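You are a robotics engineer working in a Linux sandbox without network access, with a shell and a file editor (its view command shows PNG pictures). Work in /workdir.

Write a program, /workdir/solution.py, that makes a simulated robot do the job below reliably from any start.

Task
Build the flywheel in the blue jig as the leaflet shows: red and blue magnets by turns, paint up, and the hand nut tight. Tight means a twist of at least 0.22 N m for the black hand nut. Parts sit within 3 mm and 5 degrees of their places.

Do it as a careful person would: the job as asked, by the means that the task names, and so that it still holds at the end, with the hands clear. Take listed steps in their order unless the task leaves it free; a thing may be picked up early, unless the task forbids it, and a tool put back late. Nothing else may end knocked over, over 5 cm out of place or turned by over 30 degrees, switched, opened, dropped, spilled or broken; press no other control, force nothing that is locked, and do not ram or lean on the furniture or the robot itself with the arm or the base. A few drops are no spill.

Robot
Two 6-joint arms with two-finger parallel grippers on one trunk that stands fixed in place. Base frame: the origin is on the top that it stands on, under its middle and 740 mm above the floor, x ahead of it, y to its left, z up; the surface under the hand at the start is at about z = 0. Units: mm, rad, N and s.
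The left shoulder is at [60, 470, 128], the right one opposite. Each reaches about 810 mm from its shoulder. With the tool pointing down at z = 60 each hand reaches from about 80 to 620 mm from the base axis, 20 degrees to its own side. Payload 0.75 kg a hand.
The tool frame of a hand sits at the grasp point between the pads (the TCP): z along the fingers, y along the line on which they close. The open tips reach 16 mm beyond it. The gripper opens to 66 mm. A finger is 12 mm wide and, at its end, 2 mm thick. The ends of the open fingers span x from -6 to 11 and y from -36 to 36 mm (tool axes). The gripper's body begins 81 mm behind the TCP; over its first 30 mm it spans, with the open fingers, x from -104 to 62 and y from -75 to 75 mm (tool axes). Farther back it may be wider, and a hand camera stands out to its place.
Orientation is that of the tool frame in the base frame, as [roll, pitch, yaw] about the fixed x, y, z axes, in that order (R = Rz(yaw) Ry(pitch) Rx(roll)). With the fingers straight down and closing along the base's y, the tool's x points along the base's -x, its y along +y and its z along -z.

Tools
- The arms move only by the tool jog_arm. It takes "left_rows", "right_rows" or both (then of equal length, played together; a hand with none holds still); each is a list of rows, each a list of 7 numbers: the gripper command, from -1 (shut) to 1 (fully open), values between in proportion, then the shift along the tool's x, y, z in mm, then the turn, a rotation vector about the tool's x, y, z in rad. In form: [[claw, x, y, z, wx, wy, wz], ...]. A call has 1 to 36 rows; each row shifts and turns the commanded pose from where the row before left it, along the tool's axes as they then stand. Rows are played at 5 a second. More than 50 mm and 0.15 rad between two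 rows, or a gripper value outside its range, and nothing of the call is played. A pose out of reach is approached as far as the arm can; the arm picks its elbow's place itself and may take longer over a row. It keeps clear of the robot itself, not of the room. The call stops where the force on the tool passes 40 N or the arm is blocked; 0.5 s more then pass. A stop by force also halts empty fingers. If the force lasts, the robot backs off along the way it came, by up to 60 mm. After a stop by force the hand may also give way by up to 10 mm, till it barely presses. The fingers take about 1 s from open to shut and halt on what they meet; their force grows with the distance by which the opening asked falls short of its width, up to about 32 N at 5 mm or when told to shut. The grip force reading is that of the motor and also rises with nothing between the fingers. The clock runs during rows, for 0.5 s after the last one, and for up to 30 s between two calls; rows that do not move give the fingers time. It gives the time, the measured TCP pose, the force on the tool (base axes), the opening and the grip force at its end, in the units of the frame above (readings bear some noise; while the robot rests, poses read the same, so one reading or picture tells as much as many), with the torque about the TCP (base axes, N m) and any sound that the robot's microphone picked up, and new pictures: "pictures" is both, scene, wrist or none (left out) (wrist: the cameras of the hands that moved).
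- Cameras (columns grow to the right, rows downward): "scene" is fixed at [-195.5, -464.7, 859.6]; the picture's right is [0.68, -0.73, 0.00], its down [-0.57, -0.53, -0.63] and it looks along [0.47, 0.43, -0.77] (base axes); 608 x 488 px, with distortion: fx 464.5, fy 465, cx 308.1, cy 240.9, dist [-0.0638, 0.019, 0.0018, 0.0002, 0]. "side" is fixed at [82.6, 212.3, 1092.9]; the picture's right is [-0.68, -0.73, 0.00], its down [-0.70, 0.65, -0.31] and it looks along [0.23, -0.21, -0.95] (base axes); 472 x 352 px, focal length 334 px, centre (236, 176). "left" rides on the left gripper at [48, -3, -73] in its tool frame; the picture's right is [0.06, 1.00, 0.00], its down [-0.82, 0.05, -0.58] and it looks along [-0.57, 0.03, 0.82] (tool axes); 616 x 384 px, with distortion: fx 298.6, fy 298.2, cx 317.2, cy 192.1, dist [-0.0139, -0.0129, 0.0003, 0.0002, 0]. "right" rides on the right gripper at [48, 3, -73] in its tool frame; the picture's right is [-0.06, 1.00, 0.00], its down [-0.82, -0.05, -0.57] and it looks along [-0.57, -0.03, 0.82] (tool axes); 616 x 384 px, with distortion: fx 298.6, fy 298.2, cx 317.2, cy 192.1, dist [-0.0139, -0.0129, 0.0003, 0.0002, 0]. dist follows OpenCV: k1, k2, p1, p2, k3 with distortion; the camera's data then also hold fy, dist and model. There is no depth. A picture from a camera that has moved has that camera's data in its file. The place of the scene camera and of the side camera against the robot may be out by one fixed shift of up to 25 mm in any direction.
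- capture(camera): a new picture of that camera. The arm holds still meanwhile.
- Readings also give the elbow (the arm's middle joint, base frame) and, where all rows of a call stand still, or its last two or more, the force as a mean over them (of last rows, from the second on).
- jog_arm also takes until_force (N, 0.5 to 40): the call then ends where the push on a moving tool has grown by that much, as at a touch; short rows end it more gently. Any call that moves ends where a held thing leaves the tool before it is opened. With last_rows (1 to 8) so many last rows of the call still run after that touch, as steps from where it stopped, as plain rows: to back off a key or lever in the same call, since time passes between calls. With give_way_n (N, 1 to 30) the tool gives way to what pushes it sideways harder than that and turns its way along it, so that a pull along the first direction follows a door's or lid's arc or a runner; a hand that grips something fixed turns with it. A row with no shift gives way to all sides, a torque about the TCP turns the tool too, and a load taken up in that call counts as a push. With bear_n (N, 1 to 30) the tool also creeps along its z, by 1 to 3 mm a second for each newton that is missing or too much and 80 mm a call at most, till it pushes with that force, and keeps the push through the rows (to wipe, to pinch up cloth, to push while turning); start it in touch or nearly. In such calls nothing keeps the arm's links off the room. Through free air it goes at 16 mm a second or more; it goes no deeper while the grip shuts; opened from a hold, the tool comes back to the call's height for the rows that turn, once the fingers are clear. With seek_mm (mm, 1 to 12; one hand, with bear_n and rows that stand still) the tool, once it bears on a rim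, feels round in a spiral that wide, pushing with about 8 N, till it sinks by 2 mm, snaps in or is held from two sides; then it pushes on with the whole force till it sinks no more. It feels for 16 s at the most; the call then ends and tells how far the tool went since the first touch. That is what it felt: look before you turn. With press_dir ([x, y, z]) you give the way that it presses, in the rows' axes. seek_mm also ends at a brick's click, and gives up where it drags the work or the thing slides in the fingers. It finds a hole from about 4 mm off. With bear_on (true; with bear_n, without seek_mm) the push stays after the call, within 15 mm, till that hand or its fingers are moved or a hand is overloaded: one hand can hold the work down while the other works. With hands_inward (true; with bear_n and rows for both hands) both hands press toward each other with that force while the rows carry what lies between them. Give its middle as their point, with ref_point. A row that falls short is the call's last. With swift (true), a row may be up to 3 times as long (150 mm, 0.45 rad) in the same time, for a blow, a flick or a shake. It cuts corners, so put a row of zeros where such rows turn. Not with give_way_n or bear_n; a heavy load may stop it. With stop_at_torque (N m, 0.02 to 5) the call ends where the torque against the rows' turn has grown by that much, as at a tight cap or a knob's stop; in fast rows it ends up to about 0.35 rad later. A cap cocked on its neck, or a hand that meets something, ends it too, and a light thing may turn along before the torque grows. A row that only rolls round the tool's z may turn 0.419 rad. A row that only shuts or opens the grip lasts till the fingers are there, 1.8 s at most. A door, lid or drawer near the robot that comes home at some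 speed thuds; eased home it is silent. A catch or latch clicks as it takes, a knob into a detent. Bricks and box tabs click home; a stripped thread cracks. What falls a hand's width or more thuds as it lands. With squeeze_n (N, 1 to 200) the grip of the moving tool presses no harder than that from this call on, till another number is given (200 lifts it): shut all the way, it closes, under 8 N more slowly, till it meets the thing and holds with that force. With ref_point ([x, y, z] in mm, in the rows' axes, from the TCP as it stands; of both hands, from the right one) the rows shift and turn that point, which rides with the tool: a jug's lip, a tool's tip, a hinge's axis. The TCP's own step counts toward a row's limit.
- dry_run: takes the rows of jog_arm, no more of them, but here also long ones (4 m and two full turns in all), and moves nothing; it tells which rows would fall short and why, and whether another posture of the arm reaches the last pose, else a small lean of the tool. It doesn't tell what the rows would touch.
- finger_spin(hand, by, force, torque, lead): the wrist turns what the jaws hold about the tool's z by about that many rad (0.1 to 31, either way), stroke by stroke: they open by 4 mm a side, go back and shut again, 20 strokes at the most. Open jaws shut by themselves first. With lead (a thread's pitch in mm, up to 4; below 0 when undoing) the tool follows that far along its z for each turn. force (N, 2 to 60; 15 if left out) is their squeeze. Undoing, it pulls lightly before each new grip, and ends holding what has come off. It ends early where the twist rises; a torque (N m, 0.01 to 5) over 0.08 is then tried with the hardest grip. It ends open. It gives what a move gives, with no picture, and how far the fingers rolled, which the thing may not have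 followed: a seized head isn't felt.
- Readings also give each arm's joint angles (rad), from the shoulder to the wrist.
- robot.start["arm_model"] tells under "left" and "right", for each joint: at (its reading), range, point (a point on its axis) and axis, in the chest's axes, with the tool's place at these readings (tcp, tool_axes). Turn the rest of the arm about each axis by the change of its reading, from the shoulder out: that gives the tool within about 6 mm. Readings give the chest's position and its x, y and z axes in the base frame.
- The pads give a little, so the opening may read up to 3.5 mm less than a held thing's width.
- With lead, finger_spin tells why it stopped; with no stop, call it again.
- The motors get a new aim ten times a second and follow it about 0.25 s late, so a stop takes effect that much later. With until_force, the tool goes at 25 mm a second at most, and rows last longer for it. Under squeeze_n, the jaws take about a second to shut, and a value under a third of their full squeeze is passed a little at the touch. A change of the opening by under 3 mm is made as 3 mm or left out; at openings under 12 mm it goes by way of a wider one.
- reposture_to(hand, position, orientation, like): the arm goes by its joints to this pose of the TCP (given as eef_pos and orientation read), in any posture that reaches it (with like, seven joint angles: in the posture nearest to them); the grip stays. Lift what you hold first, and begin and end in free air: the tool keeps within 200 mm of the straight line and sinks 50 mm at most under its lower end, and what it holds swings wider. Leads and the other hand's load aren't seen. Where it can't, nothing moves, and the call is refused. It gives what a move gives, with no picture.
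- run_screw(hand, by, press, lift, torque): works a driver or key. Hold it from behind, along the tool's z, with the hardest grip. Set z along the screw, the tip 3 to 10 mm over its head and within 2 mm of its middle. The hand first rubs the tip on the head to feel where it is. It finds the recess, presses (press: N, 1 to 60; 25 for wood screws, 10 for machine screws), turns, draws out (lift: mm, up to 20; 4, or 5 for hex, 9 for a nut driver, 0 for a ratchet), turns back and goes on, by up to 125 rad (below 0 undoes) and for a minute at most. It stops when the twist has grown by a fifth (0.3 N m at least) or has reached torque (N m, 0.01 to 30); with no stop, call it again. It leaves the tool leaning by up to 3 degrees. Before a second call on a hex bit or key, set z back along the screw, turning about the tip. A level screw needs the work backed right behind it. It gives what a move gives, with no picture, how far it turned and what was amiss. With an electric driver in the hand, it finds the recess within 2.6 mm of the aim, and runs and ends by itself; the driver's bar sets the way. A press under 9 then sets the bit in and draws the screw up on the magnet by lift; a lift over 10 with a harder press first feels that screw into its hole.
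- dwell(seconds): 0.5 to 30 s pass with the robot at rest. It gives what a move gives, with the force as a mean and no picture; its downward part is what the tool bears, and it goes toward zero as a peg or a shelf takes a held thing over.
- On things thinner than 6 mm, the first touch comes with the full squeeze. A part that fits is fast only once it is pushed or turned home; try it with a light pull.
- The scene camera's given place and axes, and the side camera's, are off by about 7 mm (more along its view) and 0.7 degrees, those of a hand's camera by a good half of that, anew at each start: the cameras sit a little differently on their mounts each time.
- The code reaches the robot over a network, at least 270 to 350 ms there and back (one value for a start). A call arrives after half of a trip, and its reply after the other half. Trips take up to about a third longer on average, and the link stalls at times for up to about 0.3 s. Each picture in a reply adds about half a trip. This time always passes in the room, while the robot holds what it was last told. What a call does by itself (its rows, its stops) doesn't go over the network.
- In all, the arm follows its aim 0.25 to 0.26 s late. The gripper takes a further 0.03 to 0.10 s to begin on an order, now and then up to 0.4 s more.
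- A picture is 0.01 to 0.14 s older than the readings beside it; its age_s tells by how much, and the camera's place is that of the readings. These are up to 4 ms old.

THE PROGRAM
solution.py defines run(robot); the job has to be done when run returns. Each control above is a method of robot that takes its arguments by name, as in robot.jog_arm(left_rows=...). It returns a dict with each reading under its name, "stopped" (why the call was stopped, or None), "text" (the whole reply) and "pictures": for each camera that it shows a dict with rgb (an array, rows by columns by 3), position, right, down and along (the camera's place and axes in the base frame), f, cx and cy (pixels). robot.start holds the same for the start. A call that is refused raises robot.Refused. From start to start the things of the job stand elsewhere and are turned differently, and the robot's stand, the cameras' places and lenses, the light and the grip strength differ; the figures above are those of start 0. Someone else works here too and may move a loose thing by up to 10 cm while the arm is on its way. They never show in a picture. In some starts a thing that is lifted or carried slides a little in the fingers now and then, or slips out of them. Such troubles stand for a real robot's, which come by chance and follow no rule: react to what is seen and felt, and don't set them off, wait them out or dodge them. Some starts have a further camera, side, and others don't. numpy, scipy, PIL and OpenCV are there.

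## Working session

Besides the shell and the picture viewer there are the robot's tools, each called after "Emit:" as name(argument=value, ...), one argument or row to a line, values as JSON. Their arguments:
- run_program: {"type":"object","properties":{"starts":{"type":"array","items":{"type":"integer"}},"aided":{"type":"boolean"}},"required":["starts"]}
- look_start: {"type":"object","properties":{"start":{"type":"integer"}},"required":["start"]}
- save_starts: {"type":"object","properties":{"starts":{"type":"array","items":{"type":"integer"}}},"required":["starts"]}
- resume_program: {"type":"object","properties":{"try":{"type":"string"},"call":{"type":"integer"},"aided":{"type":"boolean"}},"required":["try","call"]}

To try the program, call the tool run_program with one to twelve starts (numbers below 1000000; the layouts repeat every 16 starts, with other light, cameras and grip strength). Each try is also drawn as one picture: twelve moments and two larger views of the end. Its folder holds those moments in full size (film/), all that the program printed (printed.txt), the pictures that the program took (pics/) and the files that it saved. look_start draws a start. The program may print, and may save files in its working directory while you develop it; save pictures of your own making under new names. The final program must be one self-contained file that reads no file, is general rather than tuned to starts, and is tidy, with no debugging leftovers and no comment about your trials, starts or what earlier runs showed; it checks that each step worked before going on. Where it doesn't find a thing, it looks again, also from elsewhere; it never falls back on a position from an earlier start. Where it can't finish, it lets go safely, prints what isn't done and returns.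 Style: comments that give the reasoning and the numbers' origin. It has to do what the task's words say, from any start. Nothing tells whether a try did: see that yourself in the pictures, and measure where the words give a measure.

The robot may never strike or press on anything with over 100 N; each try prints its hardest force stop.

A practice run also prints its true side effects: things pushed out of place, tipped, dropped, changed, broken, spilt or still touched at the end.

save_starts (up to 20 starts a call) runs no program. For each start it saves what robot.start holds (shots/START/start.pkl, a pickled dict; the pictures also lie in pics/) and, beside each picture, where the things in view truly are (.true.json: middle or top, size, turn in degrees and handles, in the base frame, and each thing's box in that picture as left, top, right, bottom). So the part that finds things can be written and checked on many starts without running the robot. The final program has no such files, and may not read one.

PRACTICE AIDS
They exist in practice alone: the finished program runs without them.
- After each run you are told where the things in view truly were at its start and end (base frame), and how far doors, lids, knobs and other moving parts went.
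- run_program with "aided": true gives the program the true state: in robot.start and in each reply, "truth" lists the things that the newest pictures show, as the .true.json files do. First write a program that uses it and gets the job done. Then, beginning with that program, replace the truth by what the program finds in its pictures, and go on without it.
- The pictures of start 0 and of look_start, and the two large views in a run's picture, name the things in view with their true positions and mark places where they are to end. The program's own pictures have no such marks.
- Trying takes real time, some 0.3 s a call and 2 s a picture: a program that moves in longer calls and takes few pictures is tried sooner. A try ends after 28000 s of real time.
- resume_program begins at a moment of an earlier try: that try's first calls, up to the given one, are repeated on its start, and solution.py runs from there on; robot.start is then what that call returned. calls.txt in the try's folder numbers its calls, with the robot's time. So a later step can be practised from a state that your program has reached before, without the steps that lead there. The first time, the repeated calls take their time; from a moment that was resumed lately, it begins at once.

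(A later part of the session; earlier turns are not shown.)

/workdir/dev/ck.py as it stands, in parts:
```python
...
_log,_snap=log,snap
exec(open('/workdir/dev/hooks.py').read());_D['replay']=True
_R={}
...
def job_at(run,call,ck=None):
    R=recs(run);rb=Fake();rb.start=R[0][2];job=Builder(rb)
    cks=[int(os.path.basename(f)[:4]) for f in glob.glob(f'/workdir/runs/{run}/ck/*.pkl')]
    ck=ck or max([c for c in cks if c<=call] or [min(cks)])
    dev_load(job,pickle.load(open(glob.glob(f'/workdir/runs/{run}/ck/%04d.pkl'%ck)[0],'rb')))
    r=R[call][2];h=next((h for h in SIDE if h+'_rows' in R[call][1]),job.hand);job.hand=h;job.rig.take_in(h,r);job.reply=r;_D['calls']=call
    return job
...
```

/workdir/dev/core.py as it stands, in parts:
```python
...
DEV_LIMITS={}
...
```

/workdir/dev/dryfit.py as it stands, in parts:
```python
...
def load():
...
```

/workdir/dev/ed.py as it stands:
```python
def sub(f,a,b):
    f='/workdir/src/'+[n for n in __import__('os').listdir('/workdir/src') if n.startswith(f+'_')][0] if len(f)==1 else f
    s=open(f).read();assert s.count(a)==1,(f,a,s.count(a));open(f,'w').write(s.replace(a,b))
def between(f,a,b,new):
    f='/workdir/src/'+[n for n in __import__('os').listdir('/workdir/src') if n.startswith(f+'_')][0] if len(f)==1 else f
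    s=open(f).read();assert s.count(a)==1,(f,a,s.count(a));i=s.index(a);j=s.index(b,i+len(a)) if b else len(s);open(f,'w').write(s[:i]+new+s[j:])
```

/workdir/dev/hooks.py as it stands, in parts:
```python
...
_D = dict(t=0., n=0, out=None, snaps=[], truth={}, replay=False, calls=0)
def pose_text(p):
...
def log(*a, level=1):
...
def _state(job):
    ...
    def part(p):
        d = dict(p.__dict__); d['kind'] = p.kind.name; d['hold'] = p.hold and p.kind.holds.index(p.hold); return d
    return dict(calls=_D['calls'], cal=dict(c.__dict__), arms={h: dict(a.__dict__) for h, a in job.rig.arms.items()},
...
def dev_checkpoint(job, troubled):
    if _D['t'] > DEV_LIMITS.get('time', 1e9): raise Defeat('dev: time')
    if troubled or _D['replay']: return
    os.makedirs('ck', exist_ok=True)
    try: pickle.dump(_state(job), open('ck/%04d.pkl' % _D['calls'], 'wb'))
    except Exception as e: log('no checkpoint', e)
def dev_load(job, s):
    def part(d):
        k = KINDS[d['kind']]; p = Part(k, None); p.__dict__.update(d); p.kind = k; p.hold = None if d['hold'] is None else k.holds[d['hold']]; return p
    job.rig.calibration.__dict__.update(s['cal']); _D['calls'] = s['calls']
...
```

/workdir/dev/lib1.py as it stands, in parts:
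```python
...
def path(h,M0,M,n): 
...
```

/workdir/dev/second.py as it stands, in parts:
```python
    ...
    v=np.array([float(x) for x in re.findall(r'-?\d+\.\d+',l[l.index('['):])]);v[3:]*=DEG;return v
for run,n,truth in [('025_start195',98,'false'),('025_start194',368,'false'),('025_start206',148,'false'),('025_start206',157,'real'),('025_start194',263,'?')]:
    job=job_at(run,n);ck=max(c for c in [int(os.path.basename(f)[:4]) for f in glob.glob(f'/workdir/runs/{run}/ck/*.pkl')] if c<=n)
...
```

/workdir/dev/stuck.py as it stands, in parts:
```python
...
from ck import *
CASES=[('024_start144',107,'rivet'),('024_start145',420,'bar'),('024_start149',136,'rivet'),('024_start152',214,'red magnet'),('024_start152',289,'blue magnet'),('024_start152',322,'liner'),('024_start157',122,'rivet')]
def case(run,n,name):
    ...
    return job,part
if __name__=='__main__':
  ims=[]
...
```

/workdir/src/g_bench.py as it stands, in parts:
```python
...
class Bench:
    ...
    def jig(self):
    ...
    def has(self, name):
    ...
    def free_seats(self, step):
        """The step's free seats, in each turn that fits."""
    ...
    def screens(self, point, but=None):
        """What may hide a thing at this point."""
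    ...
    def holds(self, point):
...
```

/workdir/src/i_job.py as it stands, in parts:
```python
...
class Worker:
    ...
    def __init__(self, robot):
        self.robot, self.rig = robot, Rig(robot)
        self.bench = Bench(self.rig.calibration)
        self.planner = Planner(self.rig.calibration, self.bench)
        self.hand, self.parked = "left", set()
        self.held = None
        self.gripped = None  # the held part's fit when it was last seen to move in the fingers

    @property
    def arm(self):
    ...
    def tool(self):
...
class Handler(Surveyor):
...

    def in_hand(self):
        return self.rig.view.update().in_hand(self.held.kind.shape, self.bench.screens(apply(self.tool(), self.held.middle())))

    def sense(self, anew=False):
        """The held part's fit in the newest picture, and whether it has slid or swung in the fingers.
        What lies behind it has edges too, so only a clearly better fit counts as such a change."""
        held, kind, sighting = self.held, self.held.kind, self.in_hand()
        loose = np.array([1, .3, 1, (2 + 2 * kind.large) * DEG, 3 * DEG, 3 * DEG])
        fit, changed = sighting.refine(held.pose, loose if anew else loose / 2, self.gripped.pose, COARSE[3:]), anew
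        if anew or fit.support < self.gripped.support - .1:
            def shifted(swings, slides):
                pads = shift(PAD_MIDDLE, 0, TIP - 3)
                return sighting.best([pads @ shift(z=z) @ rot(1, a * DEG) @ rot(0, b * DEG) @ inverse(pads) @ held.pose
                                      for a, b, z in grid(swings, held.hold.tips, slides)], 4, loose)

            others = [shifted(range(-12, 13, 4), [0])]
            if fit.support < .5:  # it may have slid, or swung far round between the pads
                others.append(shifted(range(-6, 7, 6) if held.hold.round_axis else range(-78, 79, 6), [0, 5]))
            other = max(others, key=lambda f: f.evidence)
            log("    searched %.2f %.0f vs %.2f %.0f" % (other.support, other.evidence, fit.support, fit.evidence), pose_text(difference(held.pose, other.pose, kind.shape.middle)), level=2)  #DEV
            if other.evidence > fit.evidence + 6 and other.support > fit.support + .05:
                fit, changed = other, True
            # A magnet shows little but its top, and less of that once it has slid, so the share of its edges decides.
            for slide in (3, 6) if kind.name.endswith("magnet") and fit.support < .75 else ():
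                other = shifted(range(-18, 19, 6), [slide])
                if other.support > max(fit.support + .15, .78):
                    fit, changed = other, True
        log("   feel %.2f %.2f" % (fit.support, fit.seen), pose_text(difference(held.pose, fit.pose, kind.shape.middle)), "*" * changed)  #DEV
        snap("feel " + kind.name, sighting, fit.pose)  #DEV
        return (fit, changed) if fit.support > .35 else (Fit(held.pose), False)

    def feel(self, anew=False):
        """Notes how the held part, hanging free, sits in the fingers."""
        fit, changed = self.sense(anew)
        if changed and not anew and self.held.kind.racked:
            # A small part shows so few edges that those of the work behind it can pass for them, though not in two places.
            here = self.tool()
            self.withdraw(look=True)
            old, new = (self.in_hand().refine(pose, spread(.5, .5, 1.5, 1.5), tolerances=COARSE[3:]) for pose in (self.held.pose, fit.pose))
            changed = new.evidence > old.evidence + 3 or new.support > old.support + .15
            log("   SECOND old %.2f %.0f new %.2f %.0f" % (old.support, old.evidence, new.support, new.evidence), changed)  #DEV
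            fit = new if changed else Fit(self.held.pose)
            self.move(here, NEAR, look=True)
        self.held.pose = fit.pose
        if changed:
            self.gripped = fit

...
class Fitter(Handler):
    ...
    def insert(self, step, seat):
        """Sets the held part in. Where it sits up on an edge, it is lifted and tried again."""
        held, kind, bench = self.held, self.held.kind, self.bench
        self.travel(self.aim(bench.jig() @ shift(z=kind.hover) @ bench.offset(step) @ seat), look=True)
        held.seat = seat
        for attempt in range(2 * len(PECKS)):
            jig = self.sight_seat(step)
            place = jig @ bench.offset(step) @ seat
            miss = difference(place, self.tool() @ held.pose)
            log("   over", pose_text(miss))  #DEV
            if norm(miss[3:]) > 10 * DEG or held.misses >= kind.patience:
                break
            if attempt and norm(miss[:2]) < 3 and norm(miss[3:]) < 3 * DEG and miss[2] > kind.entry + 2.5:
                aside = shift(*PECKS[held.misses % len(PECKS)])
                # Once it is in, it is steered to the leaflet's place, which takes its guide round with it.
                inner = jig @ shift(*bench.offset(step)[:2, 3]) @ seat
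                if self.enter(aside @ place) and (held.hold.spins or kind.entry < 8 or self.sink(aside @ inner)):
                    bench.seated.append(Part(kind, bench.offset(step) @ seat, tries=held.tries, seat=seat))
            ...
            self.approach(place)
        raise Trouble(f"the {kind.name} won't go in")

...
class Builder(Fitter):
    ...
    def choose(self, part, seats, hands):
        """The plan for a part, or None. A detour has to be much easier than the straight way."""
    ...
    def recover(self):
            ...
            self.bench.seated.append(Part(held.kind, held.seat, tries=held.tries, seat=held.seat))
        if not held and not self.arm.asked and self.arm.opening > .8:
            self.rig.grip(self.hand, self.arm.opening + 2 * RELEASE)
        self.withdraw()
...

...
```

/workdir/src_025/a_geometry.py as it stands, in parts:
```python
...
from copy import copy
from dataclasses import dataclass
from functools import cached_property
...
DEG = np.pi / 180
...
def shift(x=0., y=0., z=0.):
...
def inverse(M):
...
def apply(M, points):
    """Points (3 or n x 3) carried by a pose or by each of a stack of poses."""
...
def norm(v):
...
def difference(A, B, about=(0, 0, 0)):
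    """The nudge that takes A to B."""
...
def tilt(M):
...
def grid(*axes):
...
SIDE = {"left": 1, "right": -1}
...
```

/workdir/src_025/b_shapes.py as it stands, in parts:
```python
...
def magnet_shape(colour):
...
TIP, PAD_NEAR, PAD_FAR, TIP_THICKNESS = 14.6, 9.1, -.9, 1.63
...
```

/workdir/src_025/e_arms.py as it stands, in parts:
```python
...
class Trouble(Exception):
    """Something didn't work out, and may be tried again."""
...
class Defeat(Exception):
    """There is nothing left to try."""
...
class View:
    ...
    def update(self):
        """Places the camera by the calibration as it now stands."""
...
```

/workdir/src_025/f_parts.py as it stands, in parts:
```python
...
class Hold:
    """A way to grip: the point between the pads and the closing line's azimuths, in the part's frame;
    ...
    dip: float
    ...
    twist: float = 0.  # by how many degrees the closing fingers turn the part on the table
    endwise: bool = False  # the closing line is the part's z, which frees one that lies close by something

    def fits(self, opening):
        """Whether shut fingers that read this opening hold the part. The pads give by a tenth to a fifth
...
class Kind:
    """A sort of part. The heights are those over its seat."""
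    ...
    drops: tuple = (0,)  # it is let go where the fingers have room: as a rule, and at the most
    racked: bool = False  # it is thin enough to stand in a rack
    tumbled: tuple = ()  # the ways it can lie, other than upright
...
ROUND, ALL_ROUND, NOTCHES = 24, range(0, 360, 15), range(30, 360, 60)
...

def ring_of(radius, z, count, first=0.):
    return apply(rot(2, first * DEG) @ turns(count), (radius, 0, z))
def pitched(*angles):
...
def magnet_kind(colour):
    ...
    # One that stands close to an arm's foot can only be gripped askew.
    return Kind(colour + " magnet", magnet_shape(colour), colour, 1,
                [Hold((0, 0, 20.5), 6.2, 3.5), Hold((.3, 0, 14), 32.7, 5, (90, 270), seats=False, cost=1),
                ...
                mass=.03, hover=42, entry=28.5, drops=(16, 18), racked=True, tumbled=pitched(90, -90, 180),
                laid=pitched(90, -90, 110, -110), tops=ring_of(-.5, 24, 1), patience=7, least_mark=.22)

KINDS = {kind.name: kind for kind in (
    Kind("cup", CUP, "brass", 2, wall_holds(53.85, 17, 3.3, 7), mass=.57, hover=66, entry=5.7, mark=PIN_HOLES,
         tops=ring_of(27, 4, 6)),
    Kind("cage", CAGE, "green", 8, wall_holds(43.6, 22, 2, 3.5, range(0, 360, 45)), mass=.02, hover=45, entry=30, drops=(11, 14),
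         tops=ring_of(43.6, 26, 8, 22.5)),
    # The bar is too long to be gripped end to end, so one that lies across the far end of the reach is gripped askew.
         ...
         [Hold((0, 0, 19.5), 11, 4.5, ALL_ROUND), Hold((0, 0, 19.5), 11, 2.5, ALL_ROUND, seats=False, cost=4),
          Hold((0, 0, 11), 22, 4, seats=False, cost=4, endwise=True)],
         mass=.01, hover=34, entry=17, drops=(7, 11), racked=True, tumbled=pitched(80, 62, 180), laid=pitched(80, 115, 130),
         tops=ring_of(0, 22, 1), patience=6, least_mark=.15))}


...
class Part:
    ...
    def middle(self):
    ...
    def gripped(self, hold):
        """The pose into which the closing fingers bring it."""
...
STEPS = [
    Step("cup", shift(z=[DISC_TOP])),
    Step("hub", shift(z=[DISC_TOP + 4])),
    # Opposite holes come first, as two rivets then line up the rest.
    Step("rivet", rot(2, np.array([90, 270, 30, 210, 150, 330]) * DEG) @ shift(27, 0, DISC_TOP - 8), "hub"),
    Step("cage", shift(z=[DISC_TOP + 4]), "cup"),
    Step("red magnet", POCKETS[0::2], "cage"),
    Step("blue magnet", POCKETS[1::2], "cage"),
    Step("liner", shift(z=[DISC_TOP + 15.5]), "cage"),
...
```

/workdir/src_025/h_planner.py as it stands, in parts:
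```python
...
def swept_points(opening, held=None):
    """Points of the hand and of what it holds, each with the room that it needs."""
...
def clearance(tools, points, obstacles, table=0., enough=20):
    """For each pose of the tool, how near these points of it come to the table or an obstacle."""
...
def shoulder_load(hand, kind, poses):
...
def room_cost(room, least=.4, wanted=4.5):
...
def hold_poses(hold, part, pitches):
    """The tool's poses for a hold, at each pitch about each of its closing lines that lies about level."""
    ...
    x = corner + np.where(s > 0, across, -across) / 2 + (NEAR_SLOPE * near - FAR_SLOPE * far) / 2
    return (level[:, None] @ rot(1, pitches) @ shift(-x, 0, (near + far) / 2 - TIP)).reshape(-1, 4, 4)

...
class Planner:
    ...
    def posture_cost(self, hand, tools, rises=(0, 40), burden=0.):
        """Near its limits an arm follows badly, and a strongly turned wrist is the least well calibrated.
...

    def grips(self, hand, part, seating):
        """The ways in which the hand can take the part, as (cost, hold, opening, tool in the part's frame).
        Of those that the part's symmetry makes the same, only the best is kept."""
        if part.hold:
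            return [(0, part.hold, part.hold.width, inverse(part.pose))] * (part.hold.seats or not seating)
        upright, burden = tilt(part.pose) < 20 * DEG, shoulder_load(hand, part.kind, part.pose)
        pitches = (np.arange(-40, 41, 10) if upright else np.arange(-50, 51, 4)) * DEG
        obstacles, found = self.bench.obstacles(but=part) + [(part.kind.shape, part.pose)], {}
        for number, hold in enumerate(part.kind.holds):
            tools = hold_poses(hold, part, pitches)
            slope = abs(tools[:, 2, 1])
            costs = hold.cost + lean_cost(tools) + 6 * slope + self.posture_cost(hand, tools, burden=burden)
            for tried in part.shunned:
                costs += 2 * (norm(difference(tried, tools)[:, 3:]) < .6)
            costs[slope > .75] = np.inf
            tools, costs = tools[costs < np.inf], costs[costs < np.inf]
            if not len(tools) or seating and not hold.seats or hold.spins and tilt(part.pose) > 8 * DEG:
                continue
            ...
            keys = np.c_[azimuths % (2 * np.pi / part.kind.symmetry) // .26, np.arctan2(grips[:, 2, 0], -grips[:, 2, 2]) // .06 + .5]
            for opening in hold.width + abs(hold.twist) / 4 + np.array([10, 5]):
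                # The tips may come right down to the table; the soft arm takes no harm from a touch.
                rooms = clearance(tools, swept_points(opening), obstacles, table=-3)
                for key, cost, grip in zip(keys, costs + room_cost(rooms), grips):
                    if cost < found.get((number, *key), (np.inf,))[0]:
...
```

```bash
cd /workdir/dev; export OMP_NUM_THREADS=1; python3 - <<'E'
from ed import *
between('i','''    def in_hand(self):''','''        loose = np.array''','''    def sense(self, anew=False):
        """The held part's fit in the newest picture, and whether it has slid or swung in the fingers.
        What lies behind it has edges too, so only a clearly better fit counts as such a change."""
        held, kind = self.held, self.held.kind
        sighting = self.rig.view.update().in_hand(kind.shape, self.bench.screens(apply(self.tool(), held.middle())))
''')
between('i','''        fit, changed = self.sense(anew)
''','''        if changed:
            self.gripped''','''        held, (fit, changed) = self.held, self.sense(anew)
        # A small part shows too few edges to be sure of a wide swing, and one that goes in askew may jam. So it is gripped anew.
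        if held.kind.racked and norm(difference(self.gripped.pose, fit.pose)[3:5]) > 7 * DEG:
            log("   SWUNG")  #DEV
            held.misses = held.kind.patience
        held.pose = fit.pose
''')
sub('i','''        self.gripped = None  # the held part's fit when it was last seen to move in the fingers
''','''        self.gripped = None  # the held part's fit when it was last seen to move in the fingers
        self.refusals = dict.fromkeys(KINDS, 0)  # how often a part of each kind didn't go in with its grip
''')
sub('i','''        raise Trouble(f"the {kind.name} won't go in")''','''        self.refusals[kind.name] += 1
        raise (Trouble if self.refusals[kind.name] < 7 else Defeat)(f"the {kind.name} won't go in")''')
sub('hooks.py','''    if _D['t'] > DEV_LIMITS.get('time', 1e9): raise Defeat('dev: time')
''','''    if _D['t'] > DEV_LIMITS.get('time', 1e9): raise Defeat('dev: time')
    if not _D['replay'] and time.time() - _D.setdefault('wall', time.time()) > 60 * DEV_LIMITS.get('wall', 135): raise Defeat('dev: wall clock')
''')
E
cat > rescue.py <<'E'
from ck import *
from dataclasses import replace
def case(run,n,name='rivet'):
    cks=sorted(int(os.path.basename(f)[:4]) for f in glob.glob(f'/workdir/runs/{run}/ck/*.pkl'))
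    job=job_at(run,n,ck=min(c for c in cks if c>=n))
    part=[p for p in job.bench.loose if p.kind.name==name and abs(p.likeness-.2)<1e-6][0]
    return job,part
CASES=[('025_start195',130,'rivet'),('025_start195',198,'rivet'),('025_start196',295,'rivet'),('025_start196',314,'rivet'),('025_start196',513,'rivet'),('024_start144',107,'rivet'),('024_start149',136,'rivet'),('024_start157',122,'rivet'),('024_start152',214,'red magnet'),('024_start152',289,'blue magnet')]
if __name__=='__main__':
  for run,n,name in CASES:
    job,part=case(run,n,name);b=job.bench;m=apply(inverse(b.jig()),part.middle())
    print(run,n,name,'r %.1f z %.1f tilt %.0f'%(norm(m[:2]),m[2],tilt(part.pose)/DEG),'cage' if b.has('cage') else '')
    obstacles=b.obstacles(but=part)+[(part.kind.shape,part.pose)];res=[]
    H=[Hold((0,0,19.5),11,4.5,ALL_ROUND),Hold((0,0,19.5),11,2.5,ALL_ROUND),Hold((0,0,11),22,4,endwise=True),Hold((0,0,11),22,2,endwise=True),Hold((0,0,11),6,3,ALL_ROUND),Hold((0,0,11),6,1.5,ALL_ROUND)] if name=='rivet' else part.kind.holds[:3]
    for i,h0 in enumerate(H):
      best=[]
      for lean,twist,aside in grid([0,-12,12,-24,24],[0,-20,20],[0,-3,3]):
        h=replace(h0,lean=lean,twist=twist)
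        tools=hold_poses(h,part,np.arange(-50,51,10)*DEG)@shift(aside)
        ok=np.min([job.planner.posture_cost(hand,tools) for hand in SIDE],0)<6
        if not ok.any(): continue
        tools=tools[ok];rooms=clearance(tools,swept_points(h.width+abs(twist)/4+4),obstacles,table=-3)
        best.append((round(rooms.max(),1),int(lean),int(twist),int(aside),int(180-tilt(tools[rooms.argmax()])/DEG)))
      if best: print('   hold',i,'plain',[float(x[0]) for x in best if x[1:4]==(0,0,0)],[tuple(map(float,x)) for x in sorted(best,reverse=True)[:3]])
E
time python3 rescue.py
```

```text
025_start195 130 rivet r 40.5 z 38.3 tilt 80 
   hold 0 plain [-2.0] [(-1.7, -12.0, 20.0, 0.0, 41.0), (-1.8, 24.0, 20.0, -3.0, 30.0), (-1.8, 24.0, 0.0, -3.0, 25.0)]
   hold 1 plain [-2.0] [(-1.7, 24.0, 20.0, 3.0, 23.0), (-1.8, 24.0, 20.0, 0.0, 54.0), (-1.8, 24.0, 20.0, -3.0, 23.0)]
   hold 2 plain [-1.7] [(0.1, 12.0, 0.0, 0.0, 30.0), (-0.4, -12.0, 0.0, 0.0, 20.0), (-1.2, 12.0, 0.0, 3.0, 30.0)]
   hold 3 plain [-1.5] [(0.1, 12.0, 0.0, 0.0, 30.0), (-0.4, -12.0, 0.0, -3.0, 20.0), (-0.6, 12.0, 0.0, 3.0, 30.0)]
   hold 4 plain [-1.9] [(-1.8, 24.0, 0.0, 0.0, 30.0), (-1.9, 24.0, 20.0, 3.0, 45.0), (-1.9, 24.0, 0.0, 3.0, 23.0)]
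   hold 5 plain [-1.9] [(-1.8, 24.0, 20.0, -3.0, 23.0), (-1.9, 24.0, 0.0, -3.0, 30.0), (-1.9, 0.0, 20.0, 3.0, 20.0)]
025_start195 198 rivet r 44.1 z 40.0 tilt 62 
   hold 0 plain [-2.0] [(1.5, 0.0, 20.0, -3.0, 40.0), (1.4, 0.0, 20.0, 3.0, 20.0), (0.8, -12.0, 20.0, -3.0, 41.0)]
   hold 1 plain [-1.9] [(1.5, 0.0, 20.0, -3.0, 40.0), (1.4, 0.0, 20.0, 3.0, 20.0), (1.4, 0.0, 20.0, 0.0, 40.0)]
   hold 2 plain [-2.6] [(-1.6, -24.0, 20.0, 3.0, 10.0), (-1.8, 24.0, 20.0, 0.0, 40.0), (-1.8, -24.0, 0.0, -3.0, 10.0)]
   hold 3 plain [-2.3] [(-1.3, -24.0, 0.0, -3.0, 20.0), (-1.5, 24.0, 0.0, 3.0, 30.0), (-1.6, 24.0, 20.0, 3.0, 30.0)]
   hold 4 plain [-2.0] [(-1.5, -24.0, -20.0, 3.0, 26.0), (-1.6, 12.0, 20.0, 0.0, 12.0), (-1.6, -12.0, 20.0, 3.0, 15.0)]
   hold 5 plain [-1.8] [(-1.4, 24.0, -20.0, -3.0, 24.0), (-1.6, 24.0, 20.0, 3.0, 23.0), (-1.6, 24.0, 20.0, -3.0, 30.0)]
025_start196 295 rivet r 19.5 z 43.1 tilt 80 cage
   hold 0 plain [-3.1] [(-2.6, 12.0, 20.0, 0.0, 23.0), (-2.6, 0.0, 20.0, 0.0, 10.0), (-2.7, -12.0, 20.0, 0.0, 23.0)]
   hold 1 plain [-3.0] [(-2.1, 0.0, 20.0, 0.0, 10.0), (-2.4, 12.0, 20.0, 0.0, 12.0), (-2.5, -12.0, 20.0, 0.0, 15.0)]
   hold 2 plain [-1.8] [(0.7, -12.0, 0.0, -3.0, 10.0), (0.2, 12.0, 0.0, 3.0, 1.0), (0.2, 12.0, 0.0, 0.0, 10.0)]
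   hold 3 plain [-0.4] [(0.8, -12.0, 0.0, -3.0, 10.0), (0.7, 12.0, 0.0, 3.0, 1.0), (0.6, 12.0, 0.0, 0.0, 10.0)]
   hold 4 plain [-3.4] [(-2.9, 0.0, 20.0, -3.0, 10.0), (-3.1, 12.0, 20.0, -3.0, 15.0), (-3.1, 0.0, -20.0, 0.0, 10.0)]
   hold 5 plain [-3.4] [(-3.0, 0.0, -20.0, 0.0, 0.0), (-3.0, -24.0, 0.0, -3.0, 30.0), (-3.0, -24.0, -20.0, -3.0, 30.0)]
025_start196 314 rivet r 28.8 z 44.2 tilt 80 cage
   hold 0 plain [-1.5] [(-1.2, 12.0, 0.0, -3.0, 30.0), (-1.3, 0.0, 0.0, -3.0, 10.0), (-1.3, -12.0, 20.0, -3.0, 7.0)]
   hold 1 plain [-1.2] [(-1.1, 24.0, 20.0, 3.0, 27.0), (-1.1, -12.0, 20.0, -3.0, 7.0), (-1.2, 12.0, 20.0, 3.0, 12.0)]
   hold 2 plain [-0.7] [(0.6, 12.0, 0.0, -3.0, 10.0), (0.6, -12.0, 0.0, 0.0, 30.0), (0.4, 0.0, 0.0, -3.0, 31.0)]
   hold 3 plain [0.7] [(1.0, 12.0, 0.0, -3.0, 10.0), (0.7, 0.0, 0.0, 0.0, 22.0), (0.4, -12.0, 0.0, 0.0, 40.0)]
   hold 4 plain [-1.5] [(-1.2, 12.0, 20.0, 0.0, 40.0), (-1.3, 12.0, 0.0, 3.0, 30.0), (-1.4, 12.0, 0.0, -3.0, 40.0)]
   hold 5 plain [-1.2] [(-1.1, 0.0, 20.0, -3.0, 20.0), (-1.2, 0.0, 0.0, 0.0, 20.0), (-1.2, 0.0, 0.0, -3.0, 20.0)]
025_start196 513 rivet r 32.6 z 47.7 tilt 80 cage
   hold 0 plain [-1.5] [(-1.1, 0.0, 0.0, -3.0, 40.0), (-1.2, 12.0, 0.0, 3.0, 6.0), (-1.3, 0.0, 0.0, 3.0, 30.0)]
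   hold 1 plain [-1.1] [(-0.9, 0.0, 0.0, -3.0, 40.0), (-1.0, 0.0, 0.0, 3.0, 30.0), (-1.1, 12.0, 20.0, -3.0, 6.0)]
   hold 2 plain [-1.7] [(0.9, -12.0, -20.0, -3.0, 30.0), (0.6, 12.0, -20.0, 3.0, 40.0), (-0.7, -24.0, -20.0, -3.0, 24.0)]
   hold 3 plain [-1.5] [(0.7, 12.0, -20.0, 3.0, 40.0), (0.6, -12.0, -20.0, -3.0, 30.0), (-0.3, 0.0, -20.0, 3.0, 41.0)]
   hold 4 plain [-0.9] [(-0.8, 0.0, 20.0, -3.0, 20.0), (-0.9, 0.0, 0.0, 0.0, 20.0), (-0.9, 0.0, 0.0, -3.0, 11.0)]
   hold 5 plain [-0.6] [(-0.5, 12.0, 0.0, -3.0, 34.0), (-0.5, 0.0, 0.0, -3.0, 30.0), (-0.6, 0.0, 0.0, 0.0, 11.0)]
024_start144 107 rivet r 42.5 z 37.8 tilt 80 
   hold 0 plain [-2.2] [(-1.6, 12.0, 20.0, 3.0, 23.0), (-1.6, -12.0, 20.0, -3.0, 23.0), (-1.7, 24.0, 20.0, -3.0, 54.0)]
   hold 1 plain [-2.0] [(-1.5, 24.0, 20.0, -3.0, 45.0), (-1.5, -24.0, 20.0, -3.0, 45.0), (-1.6, 24.0, 20.0, 3.0, 37.0)]
   hold 2 plain [-1.9] [(-1.5, -12.0, 0.0, 3.0, 20.0), (-1.5, -12.0, 0.0, -3.0, 20.0), (-1.6, 12.0, 20.0, 0.0, 30.0)]
   hold 3 plain [-1.9] [(-1.3, 12.0, 0.0, 3.0, 30.0), (-1.4, -12.0, 0.0, -3.0, 20.0), (-1.7, 24.0, -20.0, 3.0, 24.0)]
   hold 4 plain [-2.1] [(-1.9, 24.0, 0.0, 0.0, 23.0), (-1.9, 0.0, 20.0, 3.0, 20.0), (-1.9, 0.0, 20.0, -3.0, 0.0)]
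   hold 5 plain [-2.0] [(-1.8, 24.0, 20.0, 3.0, 37.0), (-1.8, -24.0, 20.0, -3.0, 45.0), (-1.9, 24.0, 20.0, 0.0, 30.0)]
024_start149 136 rivet r 69.3 z 17.2 tilt 79 
   hold 0 plain [-7.4] [(-1.9, 0.0, -20.0, 3.0, 20.0), (-2.1, 0.0, -20.0, -3.0, 20.0), (-2.5, 12.0, -20.0, -3.0, 15.0)]
   hold 1 plain [-7.1] [(-1.5, 0.0, -20.0, -3.0, 10.0), (-1.5, -12.0, -20.0, -3.0, 15.0), (-1.8, 12.0, -20.0, -3.0, 15.0)]
   hold 2 plain [-5.5] [(-2.3, 24.0, 0.0, -3.0, 44.0), (-2.9, -24.0, 0.0, 3.0, 39.0), (-2.9, -24.0, 0.0, -3.0, 44.0)]
   hold 3 plain [-4.6] [(-2.3, 24.0, 0.0, -3.0, 39.0), (-2.3, -24.0, 0.0, -3.0, 58.0), (-2.4, -24.0, 0.0, 3.0, 44.0)]
   hold 4 plain [-0.2] [(-0.2, 0.0, 0.0, 0.0, 20.0), (-0.2, 0.0, -20.0, 3.0, 10.0), (-0.4, 12.0, -20.0, -3.0, 41.0)]
   hold 5 plain [-0.4] [(0.6, 0.0, 0.0, -3.0, 20.0), (0.6, 0.0, -20.0, -3.0, 10.0), (0.3, 0.0, -20.0, 3.0, 10.0)]
024_start157 122 rivet r 352.1 z 3.2 tilt 80 
   hold 0 plain [] [(3.6, 0.0, 20.0, 3.0, 30.0), (3.6, 0.0, 20.0, -3.0, 40.0), (3.6, 0.0, -20.0, 3.0, 30.0)]
   hold 1 plain [] [(3.7, 12.0, 20.0, -3.0, 23.0), (3.7, -12.0, 20.0, -3.0, 32.0), (3.6, 12.0, 20.0, 3.0, 32.0)]
   hold 2 plain [0.2] [(3.0, -12.0, -20.0, -3.0, 30.0), (2.9, 12.0, 20.0, 3.0, 30.0), (2.9, 12.0, -20.0, 3.0, 20.0)]
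   hold 3 plain [1.6] [(3.5, -12.0, -20.0, -3.0, 30.0), (3.2, 12.0, -20.0, 3.0, 30.0), (3.2, -12.0, -20.0, 0.0, 20.0)]
   hold 4 plain [] [(1.4, 12.0, 0.0, -3.0, 15.0), (1.4, -12.0, 0.0, 3.0, 15.0), (1.3, 24.0, 20.0, -3.0, 45.0)]
   hold 5 plain [] [(2.0, 24.0, 20.0, -3.0, 30.0), (2.0, 24.0, -20.0, -3.0, 30.0), (1.8, 24.0, 0.0, -3.0, 30.0)]
024_start152 214 red magnet r 205.3 z 15.6 tilt 88 cage
   hold 0 plain [] [(-7.6, -24.0, 20.0, 3.0, 60.0), (-7.7, -24.0, 20.0, -3.0, 59.0), (-7.8, 24.0, 20.0, 3.0, 60.0)]
   hold 1 plain [-4.0] [(-1.6, 12.0, 0.0, -3.0, 50.0), (-1.6, -12.0, 0.0, -3.0, 50.0), (-1.7, 0.0, 0.0, -3.0, 50.0)]
   hold 2 plain [-2.8] [(-2.6, 0.0, 0.0, 3.0, 20.0), (-2.6, 0.0, 0.0, -3.0, 30.0), (-2.7, 0.0, 20.0, 3.0, 30.0)]
024_start152 289 blue magnet r 33.9 z 52.2 tilt 0 cage
   hold 0 plain [0.8] [(1.6, -12.0, -20.0, -3.0, 41.0), (1.5, -12.0, 0.0, -3.0, 41.0), (1.5, -24.0, -20.0, -3.0, 45.0)]
   hold 1 plain [-0.8] [(-0.6, -12.0, 0.0, -3.0, 32.0), (-0.7, 12.0, 0.0, 0.0, 15.0), (-0.7, -24.0, 0.0, 3.0, 30.0)]
   hold 2 plain [-26.3] [(-3.1, -24.0, 20.0, -3.0, 65.0), (-3.3, 24.0, 20.0, 0.0, 65.0), (-4.1, 24.0, 0.0, -3.0, 67.0)]
real	0m33.120s
user	0m25.816s
sys	0m1.288s
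```

```bash
cd /workdir/dev; export OMP_NUM_THREADS=1; grep -n "^from\|^import" ../src/a_geometry.py; python3 - <<'E'
from ed import *
sub('i','''        if not held and not self.arm.asked and self.arm.opening > .8:
''','''        if not self.arm.asked and self.arm.opening > .8:  # the fingers have shut on something else
''')
sub('f','''    endwise: bool = False  # the closing line is the part's z, which frees one that lies close by something
''','''    endwise: bool = False  # the closing line is the part's z, which frees one that lies close by something
    aside: float = 0.  # how far the point is off the middle of the pads
''')
sub('f','''    racked: bool = False''','''    awkward: tuple = ()  # holds for one that has fallen where no other gets at it
    racked: bool = False''')
sub('f','''def ring_of(''','''def askew(*holds):
    """The holds with the hand leant, turned and moved aside in every way that still catches the part."""
    return tuple(replace(hold, seats=False, cost=5 + abs(lean) / 24 + abs(twist) / 20, lean=lean, twist=twist, aside=aside)
                 for hold in holds for lean, twist, aside in grid([0, -12, 12], [0, -20, 20], [0, -3, 3]))


def ring_of(''')
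between('f','''    return Kind(colour + " magnet"''','''                laid=pitched(90''','''    top, across = Hold((0, 0, 20.5), 6.2, 3.5), Hold((.3, 0, 14), 32.7, 5, (90, 270), seats=False, cost=1)
    endwise = Hold((0, 0, 12), 24, 5, seats=False, cost=2, endwise=True)
    return Kind(colour + " magnet", magnet_shape(colour), colour, 1,
                [top, across, endwise] + [Hold((0, 0, 19), 6.2, 5, seats=False, cost=3, twist=twist) for twist in (-30, 30)],
                awkward=askew(top, replace(across, dip=3), replace(endwise, dip=3)),
                mass=.03, hover=42, entry=28.5, drops=(16, 18), racked=True, tumbled=pitched(90, -90, 180),
''')
sub('f','''          Hold((0, 0, 11), 22, 4, seats=False, cost=4, endwise=True)],
''','''          Hold((0, 0, 11), 22, 4, seats=False, cost=4, endwise=True)],
         awkward=askew(Hold((0, 0, 19.5), 11, 2.5, ALL_ROUND), Hold((0, 0, 11), 22, 2.5, endwise=True),
                       Hold((0, 0, 12), 6, 1.5, ALL_ROUND)),
''')
sub('h','''shift(-x, 0, (near + far) / 2 - TIP)''','''shift(hold.aside - x, 0, (near + far) / 2 - TIP)''')
between('h','''    def grips(self, hand, part, seating):''','''            tools = hold_poses(hold''','''    def grips(self, hand, part, seating):
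        """The ways in which the hand can take the part, as (cost, hold, opening, tool in the part's frame)."""
        if part.hold:
            return [(0, part.hold, part.hold.width, inverse(part.pose))] * (part.hold.seats or not seating)
        found = self.free_grips(hand, part, [hold for hold in part.kind.holds if hold.seats or not seating], (10, 5), .4)
        # As a last resort the fingers may brush what is round the part.
        return found if found or seating else self.free_grips(hand, part, part.kind.awkward, (7, 3.5), -.3)

    def free_grips(self, hand, part, holds, gaps, least):
        """The grips by these holds that leave `least` mm of room with the fingers open by one of the gaps.
        Of those that the part's symmetry makes the same, only the best is kept."""
        upright, burden = tilt(part.pose) < 20 * DEG, shoulder_load(hand, part.kind, part.pose)
        pitches = (np.arange(-40, 41, 10) if upright else np.arange(-50, 51, 4)) * DEG
        obstacles, found = self.bench.obstacles(but=part) + [(part.kind.shape, part.pose)], {}
        for number, hold in enumerate(holds):
''')
sub('h','''if not len(tools) or seating and not hold.seats or hold.spins''','''if not len(tools) or hold.spins''')
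sub('h','''abs(hold.twist) / 4 + np.array([10, 5]):''','''abs(hold.twist) / 4 + np.array(gaps):''')
sub('h','''costs + room_cost(rooms), grips):''','''costs + room_cost(rooms, least), grips):''')
sub('a','from dataclasses import dataclass','from dataclasses import dataclass, replace')
sub('hooks.py','''p.hold and p.kind.holds.index(p.hold)''','''p.hold and [*p.kind.holds, *p.kind.awkward].index(p.hold)''')
sub('hooks.py','''k.holds[d['hold']]''','''[*k.holds, *k.awkward][d['hold']]''')
E
cat > rescue2.py <<'E'
from rescue import *
for run,n,name in CASES:
    job,part=case(run,n,name);b=job.bench;step=[s for s in STEPS if s.name==name][0];t=time.process_time()
    part.tries=1;p=job.choose(part,b.free_seats(step),list(SIDE))
    print(run,n,name,p and (p.hand,round(p.cost,1),p.hold.width,p.hold.lean,p.hold.twist,p.hold.aside,p.opening,pose_text(p.spot)),'%.1f s'%(time.process_time()-t))
E
python3 rescue2.py; grep -c CRASH ../runs/02[2-5]*/out.txt | grep -v ":0"
```

```text
11:from contextlib import contextmanager, suppress
12:from copy import copy
13:from dataclasses import dataclass
14:from functools import cached_property
15:from itertools import islice
17:import cv2
18:import numpy as np
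19:from scipy.linalg import block_diag
20:from scipy.spatial.transform import Rotation
025_start195 130 rivet ('left', np.float64(15.4), 22, np.int64(-12), np.int64(0), np.int64(0), np.float64(25.5), '(11.3 68.5 2.3 t80.0 h25.0)') 8.9 s
025_start195 198 rivet ('right', np.float64(10.8), 11, np.int64(0), np.int64(20), np.int64(-3), np.float64(23.0), '(34.5 -149.5 0.0 t0.0 h0.0)') 6.2 s
025_start196 295 rivet ('left', np.float64(11.0), 22, np.int64(12), np.int64(0), np.int64(3), np.float64(29.0), '(137.5 -7.7 2.3 t80.0 h60.0)') 8.8 s
025_start196 314 rivet ('left', np.float64(11.4), 22, np.int64(12), np.int64(0), np.int64(-3), np.float64(25.5), '(137.5 -7.7 2.3 t80.0 h30.0)') 6.7 s
025_start196 513 rivet ('left', np.float64(13.8), 22, np.int64(-12), np.int64(-20), np.int64(-3), np.float64(30.5), '(137.5 -7.7 2.3 t80.0 h105.0)') 7.5 s
024_start144 107 rivet None 14.4 s
024_start149 136 rivet ('left', np.float64(19.4), 6, np.int64(0), np.int64(-20), np.int64(3), np.float64(18.0), '(75.4 36.1 2.3 t80.0 h105.0)') 6.5 s
024_start157 122 rivet ('right', np.float64(14.5), 11, np.int64(0), np.int64(-20), np.int64(3), np.float64(23.0), '(170.5 -80.9 0.0 t0.0 h-60.0)') 2.1 s
024_start152 214 red magnet ('right', np.float64(15.8), 32.7, np.int64(0), np.int64(0), np.int64(3), np.float64(39.7), '(126.9 -57.9 0.0 t0.0 h0.0)') 2.4 sTraceback (most recent call last):
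  File "/workdir/dev/rescue2.py", line 5, in <module>
    print(run,n,name,p and (p.hand,round(p.cost,1),p.hold.width,p.hold.lean,p.hold.twist,p.hold.aside,p.opening,pose_text(p.spot)),'%.1f s'%(time.process_time()-t))
                                                                                                                ~~~~~~~~~^^^^^^^^
  File "<string>", line 8, in pose_text
IndexError: too many indices for array: array is 0-dimensional, but 1 were indexed
```

```bash
cd /workdir; for s in 192 193 197 198 199 201 205 206; do echo "== $s $(tail -1 runs/025_start$s/out.txt)"; grep -E "TROUBLE|SEARCH|REVIEW|TAKE OUT|pressed to" runs/025_start$s/out.txt | cut -c1-105; done; ls runs/025_start195/ck | tr '\n' ' ' | cut -c1-200;  ls runs/025_start196/ck | tr '\n' ' ' | cut -c300-600
```

```text
== 192 490 1596 END cpu 160
107 391    pressed to 10.5 of -0.9
111 412 SEARCH rivet [ 502.44 -242.46   11.  ] 120
150 548 SEARCH rivet [324.5    6.59   0.  ] 600
198 776 SEARCH rivet [324.5    6.59   0.  ] 600
265 983    pressed to 2.0 of -3.5
295 1080 REVIEW red magnet (-48.4 0.0 35.5 t0.0 h180.0) 34 0.19
343 1230    pressed to 1.5 of -0.8
344 1232    pressed to 1.3 of -3.5
== 193 410 1259 END cpu 110
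231 765 REVIEW red magnet (-48.4 0.0 35.5 t0.0 h180.0) 51 0.30
235 782    pressed to 1.3 of -2.6
== 197 423 1300 END cpu 112
== 198 408 1247 END cpu 108
== 199 495 1546 END cpu 128
181 640    pressed to 1.7 of -1.4
182 642    pressed to 1.8 of -3.3
187 659    pressed to 1.8 of -3.5
249 849 REVIEW red magnet (-0.0 -48.4 35.5 t0.0 h-90.0) 34 0.29
324 1080    pressed to 1.6 of -2.2
== 201 460 1401 END cpu 117
64 285 TROUBLE the arm stopped: stopped in row 5 (right hand): the held thing left the tool; the commande
66 288 TROUBLE the arm stopped: stopped in row 5 (right hand): the force on the tool passed its limit at 
70 301 SEARCH rivet [ 193.95 -304.01   11.  ] 120
252 848    pressed to 1.1 of -2.2
253 850    pressed to 1.1 of -3.5
298 992 SEARCH blue magnet [ 354.72 -330.91   12.  ] 120
324 1070    pressed to 1.6 of -1.0
325 1071    pressed to 0.7 of -3.4
== 205 461 1364 END cpu 123
276 886 SEARCH blue magnet [ 356.92 -274.58   12.  ] 120
== 206 449 1340 END cpu 107
148 530 TROUBLE the rivet won't go in
157 549 TROUBLE the rivet won't go in
215 711    pressed to 1.0 of -2.3
216 712    pressed to 1.0 of -3.5
254 834    pressed to 1.2 of -2.0
255 835    pressed to 1.2 of -3.5
0033.pkl 0040.pkl 0045.pkl 0046.pkl 0052.pkl 0058.pkl 0059.pkl 0067.pkl 0074.pkl 0075.pkl 0082.pkl 0089.pkl 0090.pkl 0096.pkl 0101.pkl 0109.pkl 0114.pkl 0121.pkl 0127.pkl 0131.pkl 0139.pkl 0146.pkl 01
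87.pkl 0192.pkl 0199.pkl 0200.pkl 0205.pkl 0213.pkl 0214.pkl 0220.pkl 0227.pkl 0228.pkl 0237.pkl 0238.pkl 0254.pkl 0260.pkl 0261.pkl 0262.pkl 0263.pkl 0265.pkl 0266.pkl 0267.pkl 0269.pkl 0292.pkl 0296.pkl 0299.pkl 0302.pkl 0312.pkl 0315.pkl 0330.pkl 0355.pkl 0361.pkl 0423.pkl 0438.pkl 0467.pkl 0470.p
```

```bash
cd /workdir; awk '($1>=100 && $1<=232)' runs/025_start192/out.txt | grep -E "truth|SEARCH|found|PART|marks \[|check|pressed|depth|sink" | cut -c1-150 | head -70; grep "part rivet" runs/025_start192/out.txt; python3 - <<'E'
import pickle
f=open('/workdir/runs/025_start192/replies.pkl','rb')
seen={}
for i in range(60):
    r=pickle.load(f)[2]
    for t in r.get('truth') or []:
        if 'rivet' in t['name']: seen[tuple(t['centre'])]=t.get('tilt')
print(seen)
E
```

```text
100 374 ~       truth steel rivet [321.0, -17.0, 33.0] yaw -41.0 tilt 0
100 374 ~       truth steel rivet [345.0, 25.0, 51.0] yaw -5.0 tilt 0
101 375 ~       truth steel rivet [342.0, 22.0, 48.0] yaw -11.0 tilt 27
103 381    check seated 0.08 = 0.32 0.25, 1.00 [0.3 -0.3 0.2|0.0 -0.0 -1.6] proud 0.10 = 0.31 0.32 [-2.2 -0.7 4.1|-0.3 0.3 -1.6]
106 389 ~       truth steel rivet [341.0, 23.0, 43.0] yaw 6.0 tilt 26
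107 391 ~       truth steel rivet [341.0, 24.0, 43.0] yaw 16.0 tilt 24
107 391    pressed to 10.5 of -0.9
108 393 ~       truth steel rivet [343.0, 23.0, 33.0] yaw -24.0 tilt 0
109 400    check seated 0.71 = 0.89 0.79, 1.00 [0.2 -0.3 -0.1|0.1 0.1 -1.6] proud 0.73 = 0.89 0.82 [0.7 -1.2 2.0|1.9 1.2 -1.6]
109 400 PART rivet 0.55 (502.5 -242.5 -0.0 t0.0 h0.0) ('right', 0.4)
111 412    marks [0.12 0.02 0.14 0.04]
111 412 SEARCH rivet [ 502.44 -242.46   11.  ] 120
116 431   found rivet 0.42 (295.6 -296.1 1.2 t62.0 h-168.0)
117 435   found rivet 0.33 (514.9 -221.3 2.3 t80.0 h-120.0)
119 446    marks [0.1  0.12 0.02 0.05]
119 446   found rivet 0.22 (510.4 -250.8 22.0 t180.0 h0.0)
120 448 PART rivet 0.54 (503.9 -374.3 -0.0 t0.0 h0.0) ('right', 0.4)
122 458    marks [0.26 0.22 0.15 0.15]
125 466 ~       truth steel rivet [503.0, -370.0, 11.0] yaw -135.0 tilt 1
126 468 ~       truth steel rivet [502.0, -370.0, 38.0] yaw -135.0 tilt 1
127 476 ~       truth steel rivet [384.0, -85.0, 91.0] yaw 29.0 tilt 1
128 481 ~       truth steel rivet [293.0, -2.0, 67.0] yaw 89.0 tilt 1
129 483 ~       truth steel rivet [296.0, -4.0, 55.0] yaw 90.0 tilt 0
130 485 ~       truth steel rivet [296.0, -3.0, 44.0] yaw 90.0 tilt 0
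130 485    depth 13.2 [0.1 -0.2 13.1|0.5 -1.4 0.0]
131 487 ~       truth steel rivet [296.0, -3.0, 38.0] yaw 90.0 tilt 0
131 487    sink to 6.0
131 487    depth 6.5 [0.1 -0.0 6.3|0.2 -1.3 -0.3]
132 488 ~       truth steel rivet [296.0, -4.0, 38.0] yaw 90.0 tilt 0
133 490 ~       truth steel rivet [296.0, -4.0, 33.0] yaw 90.0 tilt 0
135 496    check seated 0.58 = 0.82 0.71, 1.00 [-0.5 0.4 -0.1|0.1 0.0 -0.8] proud 0.58 = 0.82 0.71 [1.0 0.5 1.6|1.7 0.2 -0.8]
135 496 PART rivet 0.41 (221.6 -386.7 -0.0 t0.0 h0.0) ('right', 0.2)
137 510    marks [0.26 0.26 0.33 0.28]
140 519 ~       truth steel rivet [217.0, -385.0, 11.0] yaw 83.0 tilt 1
141 521 ~       truth steel rivet [217.0, -386.0, 38.0] yaw 83.0 tilt 1
142 530 ~       truth steel rivet [292.0, 6.0, 92.0] yaw -144.0 tilt 0
143 532 ~       truth steel rivet [294.0, 25.0, 68.0] yaw -142.0 tilt 1
144 534 ~       truth steel rivet [297.0, 24.0, 56.0] yaw -142.0 tilt 1
145 536 ~       truth steel rivet [297.0, 24.0, 47.0] yaw -142.0 tilt 1
145 536    depth 13.8 [0.1 -0.8 13.7|-0.5 1.1 0.1]
146 538 ~       truth steel rivet [297.0, 23.0, 41.0] yaw -141.0 tilt 1
146 538    sink to 7.5
146 538    depth 7.9 [0.1 -0.2 7.8|-0.3 -0.0 0.0]
147 540 ~       truth steel rivet [320.0, 36.0, 33.0] yaw 131.0 tilt 0
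147 540 ~       truth steel rivet [297.0, 23.0, 42.0] yaw -141.0 tilt 1
148 541 ~       truth steel rivet [297.0, 23.0, 33.0] yaw -125.0 tilt 0
150 548    check seated 0.68 = 0.85 0.80, 1.00 [0.0 0.7 -0.1|0.1 0.0 -1.3] proud 0.70 = 0.86 0.82 [0.2 -0.5 1.9|1.4 0.7 -1.3]
150 548 SEARCH rivet [324.5    6.59   0.  ] 600
171 650   found rivet 0.49 (515.0 -243.1 2.3 t80.0 h0.0)
175 669   found rivet 0.35 (389.5 -61.0 14.0 t0.0 h0.0)
176 675   found rivet 0.32 (252.3 -60.7 14.0 t0.0 h0.0)
177 679   found rivet 0.31 (289.2 -41.9 41.3 t80.0 h48.0)
178 685   found rivet 0.29 (355.0 -198.2 36.0 t180.0 h0.0)
179 689   found rivet 0.28 (381.9 -215.8 16.3 t80.0 h96.0)
180 692   found rivet 0.27 (264.5 7.3 36.3 t80.0 h-96.0)
181 698   found rivet 0.27 (632.4 -513.9 1.2 t62.0 h120.0)
194 760   found rivet 0.35 (120.8 378.4 1.2 t62.0 h-144.0)
195 764   found rivet 0.30 (299.1 86.6 15.2 t62.0 h-48.0)
196 769   found rivet 0.30 (321.8 61.0 32.3 t80.0 h168.0)
197 772   found rivet 0.29 (332.1 208.4 1.2 t62.0 h96.0)
198 776 SEARCH rivet [324.5    6.59   0.  ] 600
203 797   found rivet 0.51 (503.9 -245.5 -0.0 t0.0 h0.0)
204 803 PART rivet 1.46 (499.6 -236.8 -0.0 t0.6 h-0.0) ('right', 0.2)
207 820    marks [0.16 0.16 0.23 0.19]
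210 827 ~       truth steel rivet [498.0, -237.0, 11.0] yaw 97.0 tilt 2
211 829 ~       truth steel rivet [498.0, -237.0, 38.0] yaw 97.0 tilt 2
212 835 ~       truth steel rivet [343.0, -5.0, 68.0] yaw 170.0 tilt 1
213 837 ~       truth steel rivet [344.0, -3.0, 56.0] yaw 171.0 tilt 1
214 840 ~       truth steel rivet [343.0, -4.0, 45.0] yaw 171.0 tilt 1
214 840    depth 13.0 [0.5 0.1 12.9|-0.1 -0.9 0.0]
34 146   part rivet 0.73 (108.6 -268.5 -0.0 t0.0 h0.0)
34 146   part rivet 0.62 (248.0 -330.8 -0.0 t0.0 h0.0)
34 146   part rivet 0.58 (387.3 -388.1 -0.0 t0.0 h0.0)
34 146   part rivet 0.55 (502.5 -242.5 -0.0 t0.0 h0.0)
34 146   part rivet 0.54 (503.9 -374.3 -0.0 t0.0 h0.0)
34 146   part rivet 0.41 (221.6 -386.7 -0.0 t0.0 h0.0)
{(104.0, -267.0, 11.0): 0, (246.0, -328.0, 11.0): 0, (503.0, -369.0, 11.0): 0, (498.0, -237.0, 11.0): 0, (386.0, -385.0, 11.0): 0, (217.0, -385.0, 11.0): 0}
```

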